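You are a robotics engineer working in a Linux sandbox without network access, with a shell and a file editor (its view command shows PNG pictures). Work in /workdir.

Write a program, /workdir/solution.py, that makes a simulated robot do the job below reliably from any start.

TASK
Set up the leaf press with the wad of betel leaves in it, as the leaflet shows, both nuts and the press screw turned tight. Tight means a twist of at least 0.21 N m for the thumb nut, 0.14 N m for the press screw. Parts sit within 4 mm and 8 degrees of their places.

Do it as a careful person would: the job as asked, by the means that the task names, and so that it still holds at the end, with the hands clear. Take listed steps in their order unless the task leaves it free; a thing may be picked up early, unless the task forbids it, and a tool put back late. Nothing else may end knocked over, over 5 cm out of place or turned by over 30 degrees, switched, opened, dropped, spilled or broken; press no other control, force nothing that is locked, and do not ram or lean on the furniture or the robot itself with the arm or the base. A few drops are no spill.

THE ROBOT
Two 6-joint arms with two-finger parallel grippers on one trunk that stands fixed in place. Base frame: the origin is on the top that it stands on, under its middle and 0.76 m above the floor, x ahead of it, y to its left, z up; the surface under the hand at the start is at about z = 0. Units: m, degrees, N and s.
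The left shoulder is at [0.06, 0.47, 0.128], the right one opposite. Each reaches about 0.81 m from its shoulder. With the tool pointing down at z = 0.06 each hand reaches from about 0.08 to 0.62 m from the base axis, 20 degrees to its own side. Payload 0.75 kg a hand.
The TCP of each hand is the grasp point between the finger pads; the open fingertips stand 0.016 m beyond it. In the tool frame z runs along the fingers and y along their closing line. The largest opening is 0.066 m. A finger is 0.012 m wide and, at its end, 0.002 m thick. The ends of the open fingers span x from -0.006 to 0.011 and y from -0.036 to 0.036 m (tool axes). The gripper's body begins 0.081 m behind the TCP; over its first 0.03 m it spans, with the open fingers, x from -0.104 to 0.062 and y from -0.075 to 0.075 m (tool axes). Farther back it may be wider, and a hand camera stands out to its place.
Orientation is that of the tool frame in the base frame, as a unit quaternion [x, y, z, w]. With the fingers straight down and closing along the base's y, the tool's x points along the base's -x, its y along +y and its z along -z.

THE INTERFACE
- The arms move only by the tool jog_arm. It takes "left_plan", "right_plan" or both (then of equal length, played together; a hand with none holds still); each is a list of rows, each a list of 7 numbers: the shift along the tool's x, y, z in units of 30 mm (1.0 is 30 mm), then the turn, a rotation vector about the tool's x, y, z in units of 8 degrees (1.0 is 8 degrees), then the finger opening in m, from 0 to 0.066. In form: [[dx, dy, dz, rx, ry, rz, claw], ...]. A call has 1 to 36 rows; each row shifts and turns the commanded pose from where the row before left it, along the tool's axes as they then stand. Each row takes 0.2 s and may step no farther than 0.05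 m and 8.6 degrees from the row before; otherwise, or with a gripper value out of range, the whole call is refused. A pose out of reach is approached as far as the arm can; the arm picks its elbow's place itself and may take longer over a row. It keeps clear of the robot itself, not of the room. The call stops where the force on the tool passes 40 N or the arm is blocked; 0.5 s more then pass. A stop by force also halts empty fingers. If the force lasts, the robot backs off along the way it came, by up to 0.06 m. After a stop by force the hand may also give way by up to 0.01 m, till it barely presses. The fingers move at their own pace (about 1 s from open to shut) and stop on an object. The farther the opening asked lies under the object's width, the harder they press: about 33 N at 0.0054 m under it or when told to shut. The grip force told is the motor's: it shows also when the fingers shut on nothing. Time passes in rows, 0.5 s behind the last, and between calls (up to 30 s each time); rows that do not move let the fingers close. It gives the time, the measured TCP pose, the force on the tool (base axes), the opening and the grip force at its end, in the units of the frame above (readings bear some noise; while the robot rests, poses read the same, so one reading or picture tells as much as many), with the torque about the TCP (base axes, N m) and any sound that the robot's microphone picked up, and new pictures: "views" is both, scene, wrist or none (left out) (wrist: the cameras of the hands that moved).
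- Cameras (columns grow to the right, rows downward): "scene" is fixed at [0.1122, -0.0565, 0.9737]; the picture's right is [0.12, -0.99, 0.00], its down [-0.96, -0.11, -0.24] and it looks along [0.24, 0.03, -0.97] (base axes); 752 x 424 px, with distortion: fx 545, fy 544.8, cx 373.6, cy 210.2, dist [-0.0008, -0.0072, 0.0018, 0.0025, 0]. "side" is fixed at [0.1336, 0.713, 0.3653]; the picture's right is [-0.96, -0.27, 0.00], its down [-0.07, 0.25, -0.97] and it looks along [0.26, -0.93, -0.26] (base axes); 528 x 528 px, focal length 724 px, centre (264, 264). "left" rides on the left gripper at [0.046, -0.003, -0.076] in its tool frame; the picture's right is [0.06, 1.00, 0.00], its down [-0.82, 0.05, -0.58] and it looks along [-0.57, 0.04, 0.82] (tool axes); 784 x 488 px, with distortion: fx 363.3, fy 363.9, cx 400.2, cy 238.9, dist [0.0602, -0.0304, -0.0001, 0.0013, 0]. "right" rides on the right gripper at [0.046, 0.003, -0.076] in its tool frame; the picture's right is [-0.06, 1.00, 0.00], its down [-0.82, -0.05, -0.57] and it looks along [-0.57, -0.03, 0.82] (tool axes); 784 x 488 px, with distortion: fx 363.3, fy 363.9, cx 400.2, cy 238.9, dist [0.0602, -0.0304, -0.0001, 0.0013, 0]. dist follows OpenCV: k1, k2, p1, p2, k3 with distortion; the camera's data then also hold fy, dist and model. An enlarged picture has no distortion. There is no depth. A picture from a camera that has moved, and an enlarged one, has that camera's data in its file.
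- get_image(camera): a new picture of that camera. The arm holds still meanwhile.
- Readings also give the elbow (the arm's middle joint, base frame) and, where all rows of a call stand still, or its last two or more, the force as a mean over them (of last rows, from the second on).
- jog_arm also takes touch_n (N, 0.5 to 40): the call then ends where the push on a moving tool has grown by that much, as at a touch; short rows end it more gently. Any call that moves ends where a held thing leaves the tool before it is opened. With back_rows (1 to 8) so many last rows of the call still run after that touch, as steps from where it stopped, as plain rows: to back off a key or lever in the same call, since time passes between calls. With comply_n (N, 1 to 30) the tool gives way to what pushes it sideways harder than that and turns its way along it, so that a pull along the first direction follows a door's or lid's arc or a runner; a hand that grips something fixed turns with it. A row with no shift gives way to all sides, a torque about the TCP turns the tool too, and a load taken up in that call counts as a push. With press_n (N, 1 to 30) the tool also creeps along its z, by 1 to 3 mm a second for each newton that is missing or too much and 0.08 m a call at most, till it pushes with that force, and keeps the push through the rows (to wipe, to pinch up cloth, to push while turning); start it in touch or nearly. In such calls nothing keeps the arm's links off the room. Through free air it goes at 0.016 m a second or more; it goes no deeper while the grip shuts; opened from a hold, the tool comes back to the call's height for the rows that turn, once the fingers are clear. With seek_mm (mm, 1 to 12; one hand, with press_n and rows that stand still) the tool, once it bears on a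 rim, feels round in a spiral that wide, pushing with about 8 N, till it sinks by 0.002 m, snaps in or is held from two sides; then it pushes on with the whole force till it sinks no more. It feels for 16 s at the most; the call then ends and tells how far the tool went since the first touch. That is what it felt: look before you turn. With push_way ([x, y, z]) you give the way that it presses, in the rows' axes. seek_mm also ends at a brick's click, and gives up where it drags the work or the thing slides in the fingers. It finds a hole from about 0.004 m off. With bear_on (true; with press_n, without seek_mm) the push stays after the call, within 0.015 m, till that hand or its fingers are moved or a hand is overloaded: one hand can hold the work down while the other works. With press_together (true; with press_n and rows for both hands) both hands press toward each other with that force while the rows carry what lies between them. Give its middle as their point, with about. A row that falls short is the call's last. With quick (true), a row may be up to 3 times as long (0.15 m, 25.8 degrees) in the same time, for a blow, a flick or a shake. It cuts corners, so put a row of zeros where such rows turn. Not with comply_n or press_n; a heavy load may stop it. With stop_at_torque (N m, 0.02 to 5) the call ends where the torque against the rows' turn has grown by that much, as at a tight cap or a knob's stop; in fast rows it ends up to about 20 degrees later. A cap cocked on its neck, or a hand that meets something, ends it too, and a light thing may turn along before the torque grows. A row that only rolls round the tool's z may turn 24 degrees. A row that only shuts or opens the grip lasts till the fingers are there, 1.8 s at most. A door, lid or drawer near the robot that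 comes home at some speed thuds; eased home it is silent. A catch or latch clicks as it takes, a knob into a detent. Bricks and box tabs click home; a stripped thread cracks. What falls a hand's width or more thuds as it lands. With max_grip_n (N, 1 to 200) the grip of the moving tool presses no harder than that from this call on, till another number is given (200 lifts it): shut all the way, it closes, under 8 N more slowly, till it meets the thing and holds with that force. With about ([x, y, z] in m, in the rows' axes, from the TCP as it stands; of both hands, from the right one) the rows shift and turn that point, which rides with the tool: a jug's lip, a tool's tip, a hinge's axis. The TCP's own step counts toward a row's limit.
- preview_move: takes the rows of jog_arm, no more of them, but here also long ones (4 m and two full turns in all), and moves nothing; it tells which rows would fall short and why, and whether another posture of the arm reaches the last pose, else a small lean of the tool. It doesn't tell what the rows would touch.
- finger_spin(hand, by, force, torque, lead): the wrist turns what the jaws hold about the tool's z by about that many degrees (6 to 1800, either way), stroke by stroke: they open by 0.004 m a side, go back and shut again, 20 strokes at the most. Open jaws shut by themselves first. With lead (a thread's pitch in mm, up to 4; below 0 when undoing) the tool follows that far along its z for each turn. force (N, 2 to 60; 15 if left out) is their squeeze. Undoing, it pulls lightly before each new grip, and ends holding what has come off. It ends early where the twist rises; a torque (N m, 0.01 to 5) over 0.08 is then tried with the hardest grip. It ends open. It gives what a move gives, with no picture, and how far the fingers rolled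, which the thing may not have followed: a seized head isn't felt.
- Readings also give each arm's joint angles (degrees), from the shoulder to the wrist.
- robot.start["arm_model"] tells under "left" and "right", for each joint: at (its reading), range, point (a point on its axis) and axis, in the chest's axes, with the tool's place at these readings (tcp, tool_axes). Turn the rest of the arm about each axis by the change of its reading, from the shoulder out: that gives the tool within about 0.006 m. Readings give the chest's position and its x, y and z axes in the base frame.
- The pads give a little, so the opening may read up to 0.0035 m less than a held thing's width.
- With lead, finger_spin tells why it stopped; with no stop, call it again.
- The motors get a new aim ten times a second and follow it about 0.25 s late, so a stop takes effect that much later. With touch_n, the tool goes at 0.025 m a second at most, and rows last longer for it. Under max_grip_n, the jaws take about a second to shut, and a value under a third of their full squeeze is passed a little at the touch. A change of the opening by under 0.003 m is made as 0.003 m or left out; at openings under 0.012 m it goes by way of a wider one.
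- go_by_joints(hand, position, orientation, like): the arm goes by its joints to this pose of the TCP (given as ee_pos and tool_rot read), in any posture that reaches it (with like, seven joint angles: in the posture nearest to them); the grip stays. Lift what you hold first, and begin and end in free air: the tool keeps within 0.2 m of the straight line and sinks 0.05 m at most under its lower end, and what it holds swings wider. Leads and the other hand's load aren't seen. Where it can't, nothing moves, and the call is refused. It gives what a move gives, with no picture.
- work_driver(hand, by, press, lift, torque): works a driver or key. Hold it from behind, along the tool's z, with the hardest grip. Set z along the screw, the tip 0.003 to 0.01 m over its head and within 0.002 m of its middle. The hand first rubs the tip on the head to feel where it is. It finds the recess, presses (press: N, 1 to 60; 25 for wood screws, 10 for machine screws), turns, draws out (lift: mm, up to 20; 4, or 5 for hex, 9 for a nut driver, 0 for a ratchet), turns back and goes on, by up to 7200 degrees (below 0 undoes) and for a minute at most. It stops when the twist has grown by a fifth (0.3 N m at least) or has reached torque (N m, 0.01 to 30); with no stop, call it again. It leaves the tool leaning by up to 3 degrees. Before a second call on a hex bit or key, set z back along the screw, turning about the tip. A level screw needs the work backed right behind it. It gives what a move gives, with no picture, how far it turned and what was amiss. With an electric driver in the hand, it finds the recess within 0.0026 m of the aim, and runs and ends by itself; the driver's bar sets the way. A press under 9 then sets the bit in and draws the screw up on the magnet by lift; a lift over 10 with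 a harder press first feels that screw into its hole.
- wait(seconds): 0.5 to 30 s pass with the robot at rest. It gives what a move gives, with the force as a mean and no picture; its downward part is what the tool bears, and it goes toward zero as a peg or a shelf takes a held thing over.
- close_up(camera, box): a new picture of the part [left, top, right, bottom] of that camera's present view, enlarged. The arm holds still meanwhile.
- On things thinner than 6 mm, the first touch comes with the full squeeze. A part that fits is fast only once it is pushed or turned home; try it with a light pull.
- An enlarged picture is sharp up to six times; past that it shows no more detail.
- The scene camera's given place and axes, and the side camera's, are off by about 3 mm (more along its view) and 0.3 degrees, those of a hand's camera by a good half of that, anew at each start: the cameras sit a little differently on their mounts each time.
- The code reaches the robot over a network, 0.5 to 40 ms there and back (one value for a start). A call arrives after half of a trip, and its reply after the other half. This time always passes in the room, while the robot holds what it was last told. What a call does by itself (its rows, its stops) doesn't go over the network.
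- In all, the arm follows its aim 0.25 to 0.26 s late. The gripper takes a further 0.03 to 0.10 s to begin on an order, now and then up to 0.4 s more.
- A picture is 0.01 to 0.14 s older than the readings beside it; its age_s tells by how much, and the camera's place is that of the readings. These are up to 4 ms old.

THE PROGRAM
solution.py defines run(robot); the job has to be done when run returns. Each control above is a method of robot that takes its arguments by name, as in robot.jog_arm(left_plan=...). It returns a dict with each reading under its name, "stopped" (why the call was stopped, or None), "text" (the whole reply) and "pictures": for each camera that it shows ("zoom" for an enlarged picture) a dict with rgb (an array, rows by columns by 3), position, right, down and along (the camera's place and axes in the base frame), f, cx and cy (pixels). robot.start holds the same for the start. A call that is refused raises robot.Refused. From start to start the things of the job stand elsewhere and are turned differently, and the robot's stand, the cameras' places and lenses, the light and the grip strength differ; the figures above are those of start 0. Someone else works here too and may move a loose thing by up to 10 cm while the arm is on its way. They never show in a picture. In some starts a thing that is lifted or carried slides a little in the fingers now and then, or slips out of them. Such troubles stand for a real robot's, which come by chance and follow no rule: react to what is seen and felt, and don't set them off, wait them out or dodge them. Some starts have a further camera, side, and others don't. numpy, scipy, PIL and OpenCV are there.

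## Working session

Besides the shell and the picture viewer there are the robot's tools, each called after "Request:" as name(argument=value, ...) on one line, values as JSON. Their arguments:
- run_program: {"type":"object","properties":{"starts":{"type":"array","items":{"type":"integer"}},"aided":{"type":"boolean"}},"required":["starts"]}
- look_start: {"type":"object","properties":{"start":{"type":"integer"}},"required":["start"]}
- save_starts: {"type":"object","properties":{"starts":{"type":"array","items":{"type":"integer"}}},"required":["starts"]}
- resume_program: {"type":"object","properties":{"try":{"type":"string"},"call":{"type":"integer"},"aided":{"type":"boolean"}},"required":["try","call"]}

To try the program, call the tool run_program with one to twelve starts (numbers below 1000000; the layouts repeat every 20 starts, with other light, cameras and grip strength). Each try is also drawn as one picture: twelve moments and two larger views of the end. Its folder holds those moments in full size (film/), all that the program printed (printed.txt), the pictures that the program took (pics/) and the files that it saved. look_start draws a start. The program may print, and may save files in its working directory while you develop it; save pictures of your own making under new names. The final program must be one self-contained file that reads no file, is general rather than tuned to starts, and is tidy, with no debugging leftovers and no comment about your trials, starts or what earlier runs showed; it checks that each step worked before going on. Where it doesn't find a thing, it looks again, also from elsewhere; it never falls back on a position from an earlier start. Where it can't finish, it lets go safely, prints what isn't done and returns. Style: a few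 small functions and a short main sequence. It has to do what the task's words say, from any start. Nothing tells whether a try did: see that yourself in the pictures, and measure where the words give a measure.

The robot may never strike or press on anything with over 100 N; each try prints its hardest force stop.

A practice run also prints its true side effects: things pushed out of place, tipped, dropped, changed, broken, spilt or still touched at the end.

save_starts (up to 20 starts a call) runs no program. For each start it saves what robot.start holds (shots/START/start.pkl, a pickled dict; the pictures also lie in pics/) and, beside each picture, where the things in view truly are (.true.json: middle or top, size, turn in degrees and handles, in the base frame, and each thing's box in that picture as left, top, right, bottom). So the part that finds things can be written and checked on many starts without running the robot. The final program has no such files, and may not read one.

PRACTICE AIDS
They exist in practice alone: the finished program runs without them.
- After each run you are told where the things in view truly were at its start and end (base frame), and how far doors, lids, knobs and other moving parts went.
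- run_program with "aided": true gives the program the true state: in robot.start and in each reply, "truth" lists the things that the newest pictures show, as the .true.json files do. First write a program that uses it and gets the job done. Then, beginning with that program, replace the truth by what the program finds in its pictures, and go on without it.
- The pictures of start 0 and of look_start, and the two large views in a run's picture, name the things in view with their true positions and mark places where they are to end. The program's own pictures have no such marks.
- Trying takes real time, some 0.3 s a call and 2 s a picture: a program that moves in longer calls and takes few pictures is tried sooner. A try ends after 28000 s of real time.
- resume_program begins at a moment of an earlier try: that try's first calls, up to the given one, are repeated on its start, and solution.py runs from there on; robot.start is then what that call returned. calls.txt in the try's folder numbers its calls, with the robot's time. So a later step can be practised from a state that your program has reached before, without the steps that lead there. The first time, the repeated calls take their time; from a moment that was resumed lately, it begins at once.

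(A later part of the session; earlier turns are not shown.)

View /workdir/v/a.png

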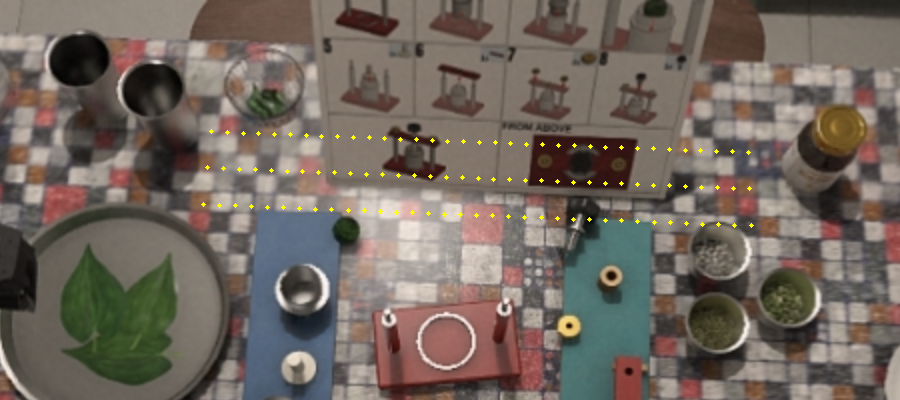

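```bash
cd /workdir && wc -l src/* && cat src/j_job.py
```

```text
  110 src/a_cam.py
  114 src/b_map.py
   52 src/c_kin.py
  116 src/d_shape.py
   42 src/e_parts.py
  220 src/f_find.py
   78 src/f_fit.py
   52 src/f_room.py
  247 src/g_arm.py
  194 src/h_plan.py
  243 src/i_bench.py
  335 src/j_job.py
 1803 total
SETBACKS = Trouble, ValueError, cv2.error
STROKE = np.radians(142)
WRIST_FRICTION = 0.14
LEVEL = np.array([1, 1, 0])
ON_THREAD = np.array([0.002, 0.002, 0.001, 0.01, 0.01, 0.01])
PROBES = 0.0012 * np.array([(0, 0, 0), (0, 0, 0), (0, 1, 0), (0, -1, 0), (1, 0, 0), (-1, 0, 0)])


def approach(bench, arm, part, grasp, lift=0.03):
    """Brings the open hand up to the part and makes sure that it is still there. Gives the tool's pose for the grasp."""
    bench.use(arm)
    spin, was = best_spin(arm, grasp, bench.room(part), part, lift=lift)[1], part.middle
    tool, arm.claw = spun(part.T, spin) @ grasp.T, grasp.opening
    arm.travel(arm.toward(tool, backed(tool, 0.035)), bench.room())
    view, others = arm.look(bench.cloth), bench.around(part)
    T, score, _ = best_fit(part.kind, [part.T], [view], others)
    if score < 0.55 * FOUND[part.kind] or np.linalg.norm(np.cross(apply(T, part.shape.middle) - was, unit(was - view.eye))) > 0.005:
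        raise Trouble(f"the {part.kind} isn't where it was")
    part.T = refit(part.kind, part.T, part.views + [view], LOOSE, (0.0008, 0.0004, 0.0003), others)[0]
    return spun(part.T, spin) @ grasp.T


def clasp(arm, part, grasp, tool, force=None):
    """Feels its way to this tool pose and shuts the fingers on the part; on the soft wad anew while they overshoot."""
    if arm.ease(tool, way=tool[:3, 2], within=0.0013) > 0.003:
        raise Trouble(f"the fingers don't get round the {part.kind}")
    arm.relax()
    arm.fingers(0, force or GRIPS[part.kind][0])
    for wider in np.linspace(0.0045, 0.006, 6):
        if part.kind == "wad" and arm.squeeze > 1.7:
            arm.fingers(arm.width + wider)
            arm.fingers(0)
    if abs(arm.width - grasp.width) > 0.006:
        raise Trouble(f"the fingers missed the {part.kind}")


def pick(bench, part):
    room = bench.room(part)
    part.askew = part.kind == "wad" and np.ptp(room.ground(part.points)) > 0.003
    arm, grasp, _ = route(bench.arms, room, part)
    tool = approach(bench, arm, part, grasp)
    clasp(arm, part, grasp, tool)
    arm.held, part.in_hand = part, inv(pose(tool[:3, :3], arm.tool[:3, 3])) @ part.T
    part.origin, part.T = Place(part.T), None
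    bench.check_hand(carried=False)
    arm.go(lifted(arm.tool, 0.05))


def watch(bench, place):
    """Fits the held part and its place in one picture. Trouble where it has slid so far that its way has to be planned anew."""
    part = bench.busy.held
    before, view = part.in_hand, bench.check_hand()
    slide = np.linalg.norm(part.in_hand - before, axis=0)
    if slide[2] > 0.1 or slide[3] > 0.005 or (part.askew and place is part.seat):
        raise Trouble(f"the {part.kind} has slid in the fingers")
    if place.host:
        bench.sight(place, view)


def down(arm, T, height, **how):
    """Feels its way with the held part to this height over the pose T, and gives the height that it has got to."""
    return arm.ease(lifted(T, height) @ inv(arm.held.in_hand), point=arm.held.in_hand[:3, 3], **how) + height


def sink(arm, place, T, steer=0.8):
    """Lets the held part down into its place. False where it stays on the rim."""
    fall, entry = place.fall(held_grasp(arm)), place.rim - 0.004
    if entry > max(fall, 0.003) and down(arm, T, entry, steer=steer) > entry + 0.0025:
        return False
    bears = place.snug or not place.host
    return down(arm, T, fall or (-0.004 if bears else -0.0015), steer=steer / 4 if bears and not fall else steer) < max(fall + 0.0025, 0.55 * place.rim)


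def lower(bench, arm, place):
    """Brings the held part over the place, lines it up by the hand's pictures and lowers it till it bears.
    A nut that misses has felt how high its stud truly is. After further misses it aims a little to each side."""
    bench.use(arm)
    part = arm.held
    spin = best_spin(arm, held_grasp(arm), bench.room(), part, place)[1]
    target = lambda: spun(place.T @ pose(p=PROBES[place.misses % len(PROBES)]), spin)
    arm.travel(arm.toward(*(lifted(target(), place.rim + height) @ inv(part.in_hand) for height in (0, 0.028))), bench.room())
    watch(bench, place)
    down(arm, target(), place.rim + 0.012)
    watch(bench, place)
    down(arm, target(), place.rim + 0.003, within=0.001 if place.host else 0.003)
    went_in = sink(arm, place, target()) or not place.host
    if not went_in and part.kind == "crossbar":
        arm.seek()
        went_in = sink(arm, place, target(), steer=0)
    if went_in and place.snug:
        bench.check_hand()
        went_in = gap(arm.tool @ part.in_hand, place.T)[2] < 0.55 * place.rim and (arm.tool @ part.in_hand)[2, 2] > np.cos(0.15)
    if not went_in:
        place.misses += 1
        if part.kind == "nut":
            bench.shift(bench.frame, lifted(bench.frame.T, np.clip(gap(arm.tool @ part.in_hand, place.T)[2] - place.rim, -0.002, 0.002)))
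        raise Trouble(f"the {part.kind} doesn't go in")


def put(bench, arm, place):
    """Sets the held part down at the place. The fingers part by a hair first, so that it stays upright."""
    part = arm.held
    lower(bench, arm, place)
    arm.relax()
    arm.held, part.T = None, place.T
    for wider in (0.0035, 0.0065):
        arm.fingers(arm.width + wider)
    arm.go(backed(arm.tool, 0.035))


def wrench(arm, twist):
    """Turns on in small steps till the wrist bears well over this twist. False if the fingers slip or the part turns on."""
    start = arm.tool
    for _ in range(18):
        arm.roll(np.radians(2), rest=2)
        if arm.twist > 1.25 * twist + WRIST_FRICTION:
            return True
        if np.linalg.norm(gap(arm.tool, start)[:3]) > 0.003:
            break
    return False


def turning_hold(bench, part):
    """The arm and the grasp from above that suit best to turn the part."""
    room = bench.room(part)
    holds = [(arm, grasp) for grasp in grasps(part.kind) if grasp.lean < 10 for arm in bench.arms]
    efforts = [best_spin(arm, grasp, room, part, lift=0)[0] + grasp.cost + 0.1 * grasp.lean for arm, grasp in holds]
    if min(efforts) == np.inf:
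        raise Trouble(f"no hand can turn the {part.kind}")
    return holds[np.argmin(efforts)]


def tighten(bench, part):
    """Runs a nut or the screw down its thread, stroke by stroke. How the wrist swings in a stroke tells how to get its axis on the part's.
    Where it meets resistance, takes it deep between the pads with the hardest grip, and pulls it tight."""
    (arm, grasp), (_, pitch, twist) = turning_hold(bench, part), THREADS[part.kind]
    axis, start = approach(bench, arm, part, grasp, lift=0) @ pose(p=(PADS, 0, 0)), part.middle

    def grip(angle, offset, force=None):
        arm.roll(angle - arm.q[5], rest=1)
        T, score, _ = best_fit(part.kind, [part.T], [arm.look(bench.cloth)], bench.around(part), ON_THREAD)
        if score < 0.55 * FOUND[part.kind]:
            raise Trouble(f"the {part.kind} isn't where it was")
        part.T = T
        tool = spun(pose(axis[:3, :3], axis[:3, 3] + part.middle - start), angle - arm.true.solve(axis)[5])
        clasp(arm, part, grasp, tool @ pose(p=offset), force)

    def release():
        arm.relax()
        arm.fingers(grasp.opening)
        arm.go(backed(arm.tool, 0.006))

    aside = 0
    for _ in range(14):
        grip(-STROKE, (aside, 0, 0))
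        before = arm.read
        stopped = arm.roll(2 * STROKE, pace=8, may_stop=True, stop_at_torque=0.1)
        turned, _, _, swung = (arm.read - before)[:3].T
        aside = np.clip(aside - 0.3 * turned @ swung, -0.002, 0.002)
        part.T = lifted(part.T, -pitch * (arm.q[5] + STROKE) / (2 * np.pi))
        release()
        if stopped:
            grip(arm.q[5] - np.radians(15), (-PADS, 0, 0.002), 200)
            tight = wrench(arm, twist)
            release()
            if tight:
                return arm.go(backed(arm.tool, 0.035))
    raise Trouble(f"the {part.kind} doesn't come tight")


def seat_views(bench, part):
    """Two pictures of the part's seat, by which the frame and the host are fitted again."""
    views = [bench.busy.look(bench.cloth)] if bench.busy else []
    views += bench.look_round(np.r_[part.seat.T[:2, 3], part.points[:, 2].max()], 0.2, 2 - len(views))
    bench.confirm_hosts(part.seat, views)
    return views


def sits(bench, part):
    """Looks whether the part is where it belongs in the end; a nut or the screw well down its thread."""
    views, travel = seat_views(bench, part), THREADS.get(part.kind, [0])[0]
    home = lifted(part.seat.T, -travel)
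    tries = [lifted(home, height) for height in np.arange(0, travel + 0.001, 0.003)]
    T, score, _ = best_fit(part.kind, tries, views, bench.around(part), ON_THREAD if travel else LOOSE)
    off, found = gap(T, home)[:3], score > 0.55 * FOUND[part.kind]
    part.seated = found and np.linalg.norm(off[:2]) < 0.006 and abs(off[2]) < max(0.004, 0.6 * travel) and T[2, 2] > np.cos(0.14)
    part.T = pose(p=off * LEVEL) @ home if part.seated else part.T
    return part.seated


def stroke(bench, wad, start, end, past=0.0):
    """Sets a fingertip on the wad at start and draws it level toward end.
    Gives the tool's pose for the fingertip at end, or None where it meets the wad much higher up."""
    arm, tool = fingertip(bench.arms, bench.room(wad), [start, end], past)
    bench.use(arm)
    first, arm.claw = pose(p=start) @ tool, OPEN
    arm.travel(arm.toward(first, lifted(first, 0.045)), bench.room())
    arm.look(bench.cloth)
    if arm.ease(lifted(first, 0.006), within=0.0015) > 0.003:
        return None
    arm.ease(first, steer=0.2)
    arm.go(pose(p=(end - start) * LEVEL) @ arm.tool, 0.002)
    return pose(p=end) @ tool


def topple(bench, wad, slide):
    """Tips the wad from its edge toward the roomier side, and pushes it down where it then leans on the basket's wall.
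    That takes all the room there is, so with slide it only draws the wad by its other brim to the nearer wall."""
    floor, way = wad.seat.T[:3, 3] + 0.0325 * UP, unit(wad.T[:3, 2] * LEVEL)
    off = way @ (wad.middle - floor)
    way, off = (-way, off) if off > 0 else (way, -off)
    if slide:
        stroke(bench, wad, floor + (0.006 - off) * way, floor - (0.003 + off / 2) * way)
    elif (end := stroke(bench, wad, floor - 0.002 * way, floor + 0.015 * way - 0.0125 * UP)) is not None:
        bench.busy.go(pose(p=0.003 * way + 0.012 * UP) @ bench.busy.tool)
        bench.busy.ease(pose(p=0.003 * way) @ end)


def settles(bench, wad):
    """Looks into the basket, lays the wad flat if it isn't, and draws it to the middle. False unless it then lies flat in there."""
    felt_high, slides = False, itertools.cycle((False, True))
    for _ in range(10):
        views, home = seat_views(bench, wad), wad.seat.T
        on_edge = [resting("wad", 90, yaw, home[:3, 3] + shift) for yaw in SPINS[:12] for shift in AROUND if not shift[2]]
        flat, other = (best_fit("wad", tries, views, bench.around(wad)) for tries in ([home], on_edge))
        T, score, _ = other if felt_high or other[1] > 1.2 * flat[1] else flat
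        if score < 0.55 * FOUND["wad"] or not wad.at_seat(T):
            return False
        if abs(T[2, 2]) < 0.7:
            wad.T, felt_high = T, False
            topple(bench, wad, next(slides))
        else:
            wad.T = pose(p=(apply(T, wad.shape.middle) - home[:3, 3]) * LEVEL) @ home
            way = ((home + wad.seat.host.seat.T) / 2 - wad.T)[:3, 3] * LEVEL
            if wad.strokes == 6 or (np.linalg.norm(way) < 0.0025 and (wad.strokes or other[1] < flat[1])):
                wad.seated = True
                return True
            top, wad.strokes = apply(home, (0.0182 - 0.0006 * wad.strokes) * UP), wad.strokes + 1
            felt_high = stroke(bench, wad, top - way / 2, top + way / 2, past=0.005) is None
        bench.busy.go(lifted(bench.busy.tool, 0.045))
    return False


def move(bench, part):
    """One move of the part toward its seat."""
    check = settles if part.kind == "wad" else sits
    if not any(arm.held for arm in bench.arms):
        bench.find(part)
        there = part.at_seat(part.T)
        if there and part.kind in THREADS:
            tighten(bench, part)
            if np.linalg.norm((part.T - part.seat.T)[:2, 3]) > 0.003:
                bench.survey()
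            if not sits(bench, part):
                raise Trouble(f"the {part.kind} is tight before it is down")
        if part.seated or (there and check(bench, part)):
            return
        pick(bench, part)
    arm, _, place = route(bench.arms, bench.room(), part)
    put(bench, arm, place)
    if place is part.seat and part.kind not in THREADS and not check(bench, part):
        raise Trouble(f"the {part.kind} doesn't sit right")


def back_off(bench):
    """Gets the busy hand clear of whatever it is at, with empty fingers opened."""
    arm = bench.busy
    if arm:
        arm.relax()
        if not arm.held:
            arm.fingers(max(arm.claw, arm.width + 0.01))
        if arm.tool[2, 3] < 0.23:
            arm.go(lifted(arm.tool, 0.05) if arm.held else backed(arm.tool, 0.05))


def mount(bench, part):
    """Brings the part to its seat, and tries again where a move doesn't work."""
    troubles, last = [], None
    for _ in range(20):
        try:
            if last:
                back_off(bench)
                if isinstance(last, Moved) or not any(arm.held for arm in bench.arms):
                    bench.survey()
            last = None
            move(bench, part)
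        except SETBACKS as trouble:
            last = trouble
            troubles.append(str(trouble))
            if troubles.count(str(trouble)) == len(PROBES):
                raise
            print(f"Trying again: {trouble}.")
        if part.seated:
            return
    raise Trouble(f"the {part.kind} can't be brought to its seat")


def withdraw(bench):
    """Sets down what is held and parks the hands."""
    back_off(bench)
    for arm in bench.arms:
        if arm.held:
            room, grasp, part = bench.room(), held_grasp(arm), arm.held
            put(bench, arm, min([part.origin] + stands(room, part.kind), key=lambda place: best_spin(arm, grasp, room, part, place)[0]))
    bench.use(None)


def steps(bench):
    """The parts in the leaflet's order, each with its seat. A nut's and the screw's is the start of the thread."""
    crossbar, basket, beaker, piston, wad, screw, nut, other_nut = bench.parts
    beaker.seat = Place(pose(p=(0, 0, 0.016)), bench.frame, rim=0.0065)
    basket.seat = Place(pose(p=(0, 0, 0.0385)), bench.frame, rim=0.03)
    wad.seat = Place(pose(p=(0, 0, 0.002)), basket, rim=0.047, floor=0.049)
    piston.seat = Place(pose(p=(0, 0, 0.0197)), basket, rim=0.029)
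    crossbar.seat = Place(pose(p=(0, 0, 0.117)), bench.frame, rim=0.026, snug=True)
    nut.seat = Place(pose(p=(-0.062, 0, 0.134)), bench.frame, rim=0.009, snug=True)
    other_nut.seat = Place(pose(p=(0.062, 0, 0.134)), bench.frame, rim=0.009, snug=True)
    screw.seat = Place(pose(), crossbar, rim=0.014, snug=True)
    return [beaker, basket, wad, piston, crossbar, nut, other_nut, screw]


def run(robot):
    bench = Bench(robot)
    parts = steps(bench)
    try:
        bench.begin()
        for part in parts:
            mount(bench, part)
    except SETBACKS as trouble:
        print(f"Stopped: {trouble}. Not done: " + ", ".join(part.kind for part in parts if not part.seated))
    for _ in range(3):
        try:
            return withdraw(bench)
        except SETBACKS as trouble:
            print(f"The hands aren't parked yet: {trouble}.")
```

```bash
cd /workdir && cat src/f_room.py src/i_bench.py
```

```text
class Room:
    """How high things stand over each spot of the table, to keep the hand clear of them."""
    CORNER, SIZE, STEP = np.array([-0.2, -0.78]), (640, 1040), 0.0015
    MARGINS = (1, 2, 4, 8)

    def __init__(self, things, dishes):
        x, y = self.CORNER[:, None, None] + np.mgrid[:self.SIZE[0], :self.SIZE[1]] * self.STEP
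        self.height = np.where((np.hypot(x, y) < 0.05) | ((x < 0) & (abs(y) < 0.05)), 1, 0).astype(np.float32)
        boards = np.vstack([thing.points for thing in things if "board" in thing.kind])
        self.far = boards[:, 0].max()
        self.height = np.maximum(self.height, np.clip((x - self.far - 0.015) * 1.5, 0, 0.28)).astype(np.float32)
        self.sides = boards[:, 1].min() - 0.015, boards[:, 1].max() + 0.015
        np.maximum.at(self.height, self.cells(dishes[(dishes[:, 1] < self.sides[0]) | (dishes[:, 1] > self.sides[1])]), 0.03)
        for thing in things:
            P = apply(thing.T, thing.shape.skin)
            np.maximum.at(self.height, self.cells(P), P[:, 2].astype(np.float32))
        self.wider = np.stack([cv2.dilate(self.height, disc(r)) for r in self.MARGINS], axis=-1)

    def cells(self, P):
        return tuple(np.clip(((P[:, :2] - self.CORNER) / self.STEP + 0.5).astype(int), 0, np.array(self.SIZE) - 1).T)

    def clearance(self, P, above=0.001):
        """How many of the sideways margins these points keep."""
        return int((self.wider[self.cells(P)] + above < P[:, 2:]).all(axis=0).sum())

    def risk(self, P):
        """What it costs to pass with these points."""
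        room = (P[:, 2:] - self.wider[self.cells(P)]).min(axis=0)
        return (10, 1, 0.2, 0.03, 0)[(room > (-0.002, 0.002, 0.008, 0.02)).sum()] + 3 * self.trespass(P)

    def ground(self, P):
        """The lowest and the highest of what lies under these points and close around them."""
        around = np.vstack([P + (x, y, 0) for x in (-0.004, 0.004) for y in (-0.004, 0.004)])
        heights = self.height[self.cells(around)]
        return heights.min(), heights.max()

    def bears(self, P, slack):
        """Whether a thing with these points rests on something, neither in the air nor inside something else."""
        sunk = self.height[self.cells(P)] - P[:, 2]
        return sunk.max() > -slack and (sunk > slack).mean() < 0.25

    def between_boards(self, P):
        return (P[..., 1] > self.sides[0] - 0.02) & (P[..., 1] < self.sides[1] + 0.02) & (P[..., 0] < self.far + 0.02)

    def trespass(self, P):
        """How far the points reach, low down, past the boards' outer edges, where the other dishes stand."""
        y = P[P[:, 2] < 0.055, 1]
        return max(0, self.sides[0] - y.min(), y.max() - self.sides[1]) if len(y) else 0

    def in_sight(self, eye, point):
        P = between(point + unit(eye - point) * 0.012, eye, 0.003)
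        return self.clearance(P) > 1
# the least scores of a fit to a thing on the table, and to one in the fingers
FOUND = {"blue board": 0.22, "teal board": 0.22, "frame": 0.22, "crossbar": 0.3, "basket": 0.32, "beaker": 0.33, "piston": 0.27,
         "wad": 0.2, "screw": 0.26, "nut": 0.22}
HELD = {"crossbar": 0.3, "basket": 0.27, "beaker": 0.24, "piston": 0.18, "wad": 0.13, "screw": 0.26, "nut": 0.2}
SLEEVE = (0.075, 0, 0.034)
AROUND = 0.005 * np.vstack([np.zeros(3), np.eye(3), -np.eye(3)])
GRIPPED = np.array([0.002, 0.002, 0.0001, 0.02, 0.02, 0.03])
SLID = np.array([0.003, 0.001, 0.003, 0.03, 0.12, 0.03])
FAST = np.array([0.0004, 0.0004, 1e-4, 1e-4, 1e-4, 0.003])
SIDEWAYS = np.array([0.003, 0.003, 1e-4, 1e-4, 1e-4, 1e-4])


def between_pads(T, move):
    """A pose in the tool's frame, shifted and turned about the middle of the pads."""
    pads = pose(p=(PADS, 0, 0.01))
    return nudge(pads, move) @ inv(pads) @ T


def squared(T):
    """The bar's pose in the tool's frame once the pads have turned it flat against them."""
    side = T[:3, abs(T[1, :3]).argmax()]
    return between_pads(T, np.r_[0, 0, 0, np.cross(side * np.sign(side[1]), (0, 1, 0))])


class Bench:
    """The robot at its table, and what it knows of the things there. One arm is busy at a time; the other is parked."""

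    def __init__(self, robot):
        self.robot, self.arms = robot, [Arm(robot, side) for side in ("left", "right")]
        self.boards = [Thing("blue board"), Thing("teal board")]
        self.frame = Thing("frame")
        self.parts = [Thing(kind) for kind in ("crossbar", "basket", "beaker", "piston", "wad", "screw", "nut", "nut")]
        self.busy = self.scene = self.first = self.cloth = None

    def known(self, without=None):
        return [thing for thing in [*self.boards, self.frame, *self.parts] if thing.T is not None and thing is not without]

    def room(self, without=None):
        return Room(self.known(without), self.cloth.dishes if self.cloth else np.zeros((0, 2)))

    def around(self, thing):
        """The shapes and poses of what may hide the thing."""
        others = [(other.shape, other.T) for other in self.known(thing) if other not in self.boards]
        return others + [(arm.held.shape, arm.tool @ arm.held.in_hand) for arm in self.arms if arm.held]

    def shift(self, thing, T):
        """Notes a new pose; what is seated goes along with the frame."""
        for part in self.parts:
            if part.seated and thing is self.frame:
                part.T = T @ inv(thing.T) @ part.T
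        thing.T = T

    def begin(self):
        for arm in self.arms:
            arm.follow(joint_line([arm.q, arm.true.solve(arm.parking)]))
        self.survey()
        for part in self.parts:
            part.T = next(iter(self.search(part, self.scene, self.room().between_boards, fallen=False)), None)
        self.first, self.cloth = self.scene[0], Cloth(self.scene, self.known())

    def survey(self):
        """Takes the scene camera's pictures with both arms parked, and finds the boards and the frame in them."""
        self.use(None)
        for _ in range(3):
            whole = View(self.robot.get_image(camera="scene")["pictures"]["scene"], self.first and self.first.white)
            pieces = [close_up(self.robot, "scene", whole, np.array([x, y, 0]), 0.135) for x in (0.2, 0.42) for y in (-0.22, 0, 0.22)]
            self.scene = [whole] + [view for view in pieces if view]
            if all([self.place(thing) for thing in (*self.boards, self.frame)]):
                return
        raise Trouble("the frame and the boards aren't to be seen")

    def place(self, thing):
        """Finds a board or the frame in the scene camera's pictures. A pose that they bear out stays, as the hands' are sharper."""
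        if thing.T is not None:
            T, score, _ = best_fit(thing.kind, [thing.T], self.scene[1:], self.around(thing))
            if score > FOUND[thing.kind] and np.linalg.norm(apply(T, thing.shape.points) - thing.points, axis=1).max() < 0.003:
                return True
        T = find_board(thing.kind, self.scene[1:]) if thing in self.boards else next(iter(self.search(thing, self.scene, least=1)), None)
        if T is not None:
            self.shift(thing, spun(T, np.pi) if thing is self.frame and thing.T is not None and T[:3, 0] @ thing.T[:3, 0] < 0 else T)
        return thing.T is not None

    def candidates(self, thing, views, where, fallen=True, count=4):
        """Groups of poses that the thing may have in these pictures from one eye, away from the other parts."""
        taken = [part.middle for part in self.parts if part.T is not None and thing not in (part, self.frame)] + thing.not_at
        taken += [apply(self.boards[1].T, SLEEVE)] if thing.kind == "nut" else []
        eye = views[0].eye

        def allowed(P):
            rays, ok = unit(P - eye), where(P) & ~np.any([near(arm.told.shoulder, 0.14)(P) for arm in self.arms], axis=0)
            if thing.kind == "crossbar":
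                ok &= (abs(apply(inv(self.frame.T), P)[..., :2]) > self.frame.shape.boxes[0, 1, :2]).any(axis=-1)
            for spot in taken:
                ok &= rays @ unit(spot - eye) < np.cos(0.016 / np.linalg.norm(spot - eye))
            return ok
        return guesses(thing.kind, views, allowed, count, fallen)

    def search(self, thing, views, where=near(UP, 1), fallen=True, least=0.65):
        """The poses at which something looks like the thing in these pictures from one eye, the likeliest first."""
        found = []
        for tries in self.candidates(thing, views, where, fallen):
            middle = apply(tries[0], thing.shape.middle)
            sharp = [view for border in (120, 60, 20) for view in views[1:] if view.shows(middle, border)][:1]
            T, score, sight = best_fit(thing.kind, tries, sharp or views[:1], self.around(thing))
            found.append((T, score * min(1, sight / 0.6) * (0.7 if views[1:] and not sharp else 1)))
        return self.likely(thing, found, least, 0.012)

    def likely(self, thing, fits, least, slack):
        """Of these poses and scores, the poses that fit well enough and that the thing can rest in; the best first, and upright counts."""
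        room, steepest = thing in self.parts and self.room(thing), max(LOOKS[thing.kind][3], default=0) + 25
        fits = sorted(fits, key=lambda result: -result[1] * (1.15 if result[0][2, 2] > 0.5 else 1))
        return [T for T, score, *_ in fits if score > least * FOUND[thing.kind] and np.degrees(np.arccos(np.clip(T[2, 2], -1, 1))) < steepest
                and (not room or thing.at_seat(T) or room.bears(apply(T, thing.shape.points), slack))]

    def use(self, arm):
        """Parks the other arm. An arm learns from high up where it truly is before it goes near anything."""
        if self.busy not in (None, arm):
            self.busy.travel(self.busy.parking, self.room())
        self.busy, views = arm, []
        for x in (0.15, 0.3, 0.1, 0.4, 0.2) if arm else ():
            if not arm.placed:
                views += self.look_at(np.array([x, self.frame.T[1, 3], 0]), 0.4, views)
        if arm and not arm.placed:
            raise Trouble(f"the {arm.side} hand's camera finds no bearings")

    def look_at(self, point, distance, unlike=()):
        """The busy hand's picture of the point, in a list that is empty where it can't get one."""
        arm, room = self.busy, self.room()
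        T = viewpoint(arm, room, point, distance, unlike)
        if T is None:
            return []
        arm.travel(T, room)
        if not arm.held and arm.claw < OPEN:
            arm.fingers(OPEN)
        return [arm.look(self.cloth)]

    def look_round(self, point, distance, count):
        """Pictures of the point from several sides, by the nearer hand if it can."""
        for arm in sorted(self.arms, key=lambda arm: abs(arm.told.shoulder[1] - point[1]) - 0.12 * (arm is self.busy)):
            self.use(arm)
            views = []
            for _ in range(count):
                views += self.look_at(point, distance, views)
            if views:
                return views
        return []

    def confirm(self, thing, views):
        """Fits a thing again where it was; what stands fast stays close to that, unless another pose fits clearly better.
        False where these pictures should show it there and don't."""
        fixed, others = thing.seated or thing not in self.parts, self.around(thing)
        T, score, sight = best_fit(thing.kind, [thing.T], views, others, ON_TABLE if fixed else LOOSE)
        kept = refit(thing.kind, thing.T, views, FAST, (0.0008, 0.0005, 0.0004), others)
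        if fixed and score < 1.3 * kept[1]:
            T, score, sight = kept
        if score > FOUND[thing.kind] and sight > (0.1 if T is kept[0] else 0.3):
            self.shift(thing, T)
        return score > 0.65 * FOUND[thing.kind] or sight < 0.5

    def confirm_hosts(self, place, views):
        for host in dict.fromkeys([self.frame, place.host]):
            if not self.confirm(host, views):
                raise Moved(f"the {host.kind} has moved")

    def sight(self, place, view):
        """Fits the place's host again, and for a thread the stud or the hole itself."""
        self.confirm_hosts(place, [view])
        host = place.host
        if self.busy.held.kind in THREADS:
            mouth = Detail(host.shape, place.local[:3, 3] + UP * place.rim)
            fits = [fit(mouth, pose(p=(x, y, 0)) @ host.T, [view], SIDEWAYS, (0.001, 0.0005, 0.0003, 0.0002), self.around(host), host.T)
                    for x in (0, 0.002, -0.002) for y in (0, 0.002, -0.002)]
            T, found, sight = max(fits, key=lambda result: result[1] - 30 * np.linalg.norm(gap(result[0], host.T)))
            if found > 0.4 and sight > 0.6:
                self.shift(host, T)

    def inspect(self, part, least):
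        """Finds the part's exact pose near where it is thought to be, and checks on its neighbours. False if it isn't there."""
        spot, results = part.middle, []
        views = self.look_round(np.r_[spot[:2], part.points[:, 2].max()], 0.17, 2)
        if views:
            groups = [[pose(p=shift) @ part.T for shift in AROUND]]
            groups += [tries for view in views for tries in self.candidates(part, [view], near(spot, 0.07), count=1)]
            results = [best_fit(part.kind, tries, views, self.around(part)) for tries in groups]
        found = self.likely(part, results, least, 0.007)
        part.T, part.views, part.not_at = (found[0], views, []) if found else (None, [], part.not_at + [spot])
        for thing in self.known(part) if views else ():
            if not thing.seated and np.linalg.norm(thing.middle - spot) < 0.17 and not self.confirm(thing, views):
                if thing not in self.parts:
                    raise Moved(f"the {thing.kind} has moved")
                thing.T = next(iter(self.search(thing, views[-1:], near(thing.middle, 0.12), least=1.1)), thing.T)
        return part.T is not None

    def sightings(self, part):
        """Poses that the part may have: where it was, where the scene has changed, in its seat, elsewhere between the boards,
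        and wherever else the hands' cameras show something like it."""
        yield part.T
        self.survey()
        changed, room = changes(self.scene[0], self.first), self.room()
        fresh = self.search(part, self.scene, changed)
        yield from fresh[:1] + [part.seat.T] + fresh[1:5]
        yield from self.search(part, self.scene, room.between_boards)[:3]
        for y in np.linspace(*room.sides, 4):
            for x in (0.15, 0.3, 0.45):
                for view in self.look_round(np.array([x, y, 0]), 0.28, 1):
                    yield from self.search(part, [view], lambda P: changed(P) | room.between_boards(P), least=1)[:1]

    def find(self, part):
        """Makes sure of the part's pose."""
        for count, part.T in enumerate(self.sightings(part)):
            if part.T is None or any(np.linalg.norm(part.middle - spot) < 0.012 for spot in part.not_at):
                part.T = None
            elif self.inspect(part, least=1 if count else 0.8):
                return
        part.not_at = []
        raise Trouble(f"the {part.kind} isn't to be found")

    def check_hand(self, carried=True):
        """A picture of the busy hand, by which the part's pose in its fingers is fitted anew.
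        One picture tells little of the depth, so that is kept unless the part shows to have slid."""
        arm, part = self.busy, self.busy.held
        view = arm.look(self.cloth)
        own = copy.copy(view)
        own.T = arm.eye
        if part.kind == "crossbar" and not carried:
            part.in_hand = best_fit(part.kind, [part.in_hand, squared(part.in_hand)], [own], spread=GRIPPED)[0]

        def slid(shifts, turns):
            turns = (0,) if part.kind == "wad" else turns
            return best_fit(part.kind, [between_pads(part.in_hand, np.r_[x, 0, z, 0, a, 0]) for x, z in shifts for a in turns], [own], spread=SLID)[:2]
        T, score = slid([(0, 0), (0, 0.004)], (0, 0.2, -0.2))
        seen = [unit(apply(place, part.shape.middle) - own.eye) for place in (T, part.in_hand)]
        far = score < 1.3 * HELD[part.kind] and slid([(x, z) for x in (0, 0.005, -0.005) for z in (0, 0.005, -0.005, 0.01)], np.linspace(-0.75, 0.75, 7))
        if far and far[1] > 1.15 * score:
            T, score = far
        elif not carried or (np.linalg.norm(seen[0] - seen[1]) < 0.012 and np.linalg.norm(gap(T, part.in_hand)[3:]) < 0.06):
            kept, kept_score, _ = best_fit(part.kind, [part.in_hand], [own], spread=GRIPPED)
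            T = kept if kept_score > 0.8 * score else T
        if score > HELD[part.kind]:
            part.in_hand = T
        else:
            part.askew = True
        return view
```

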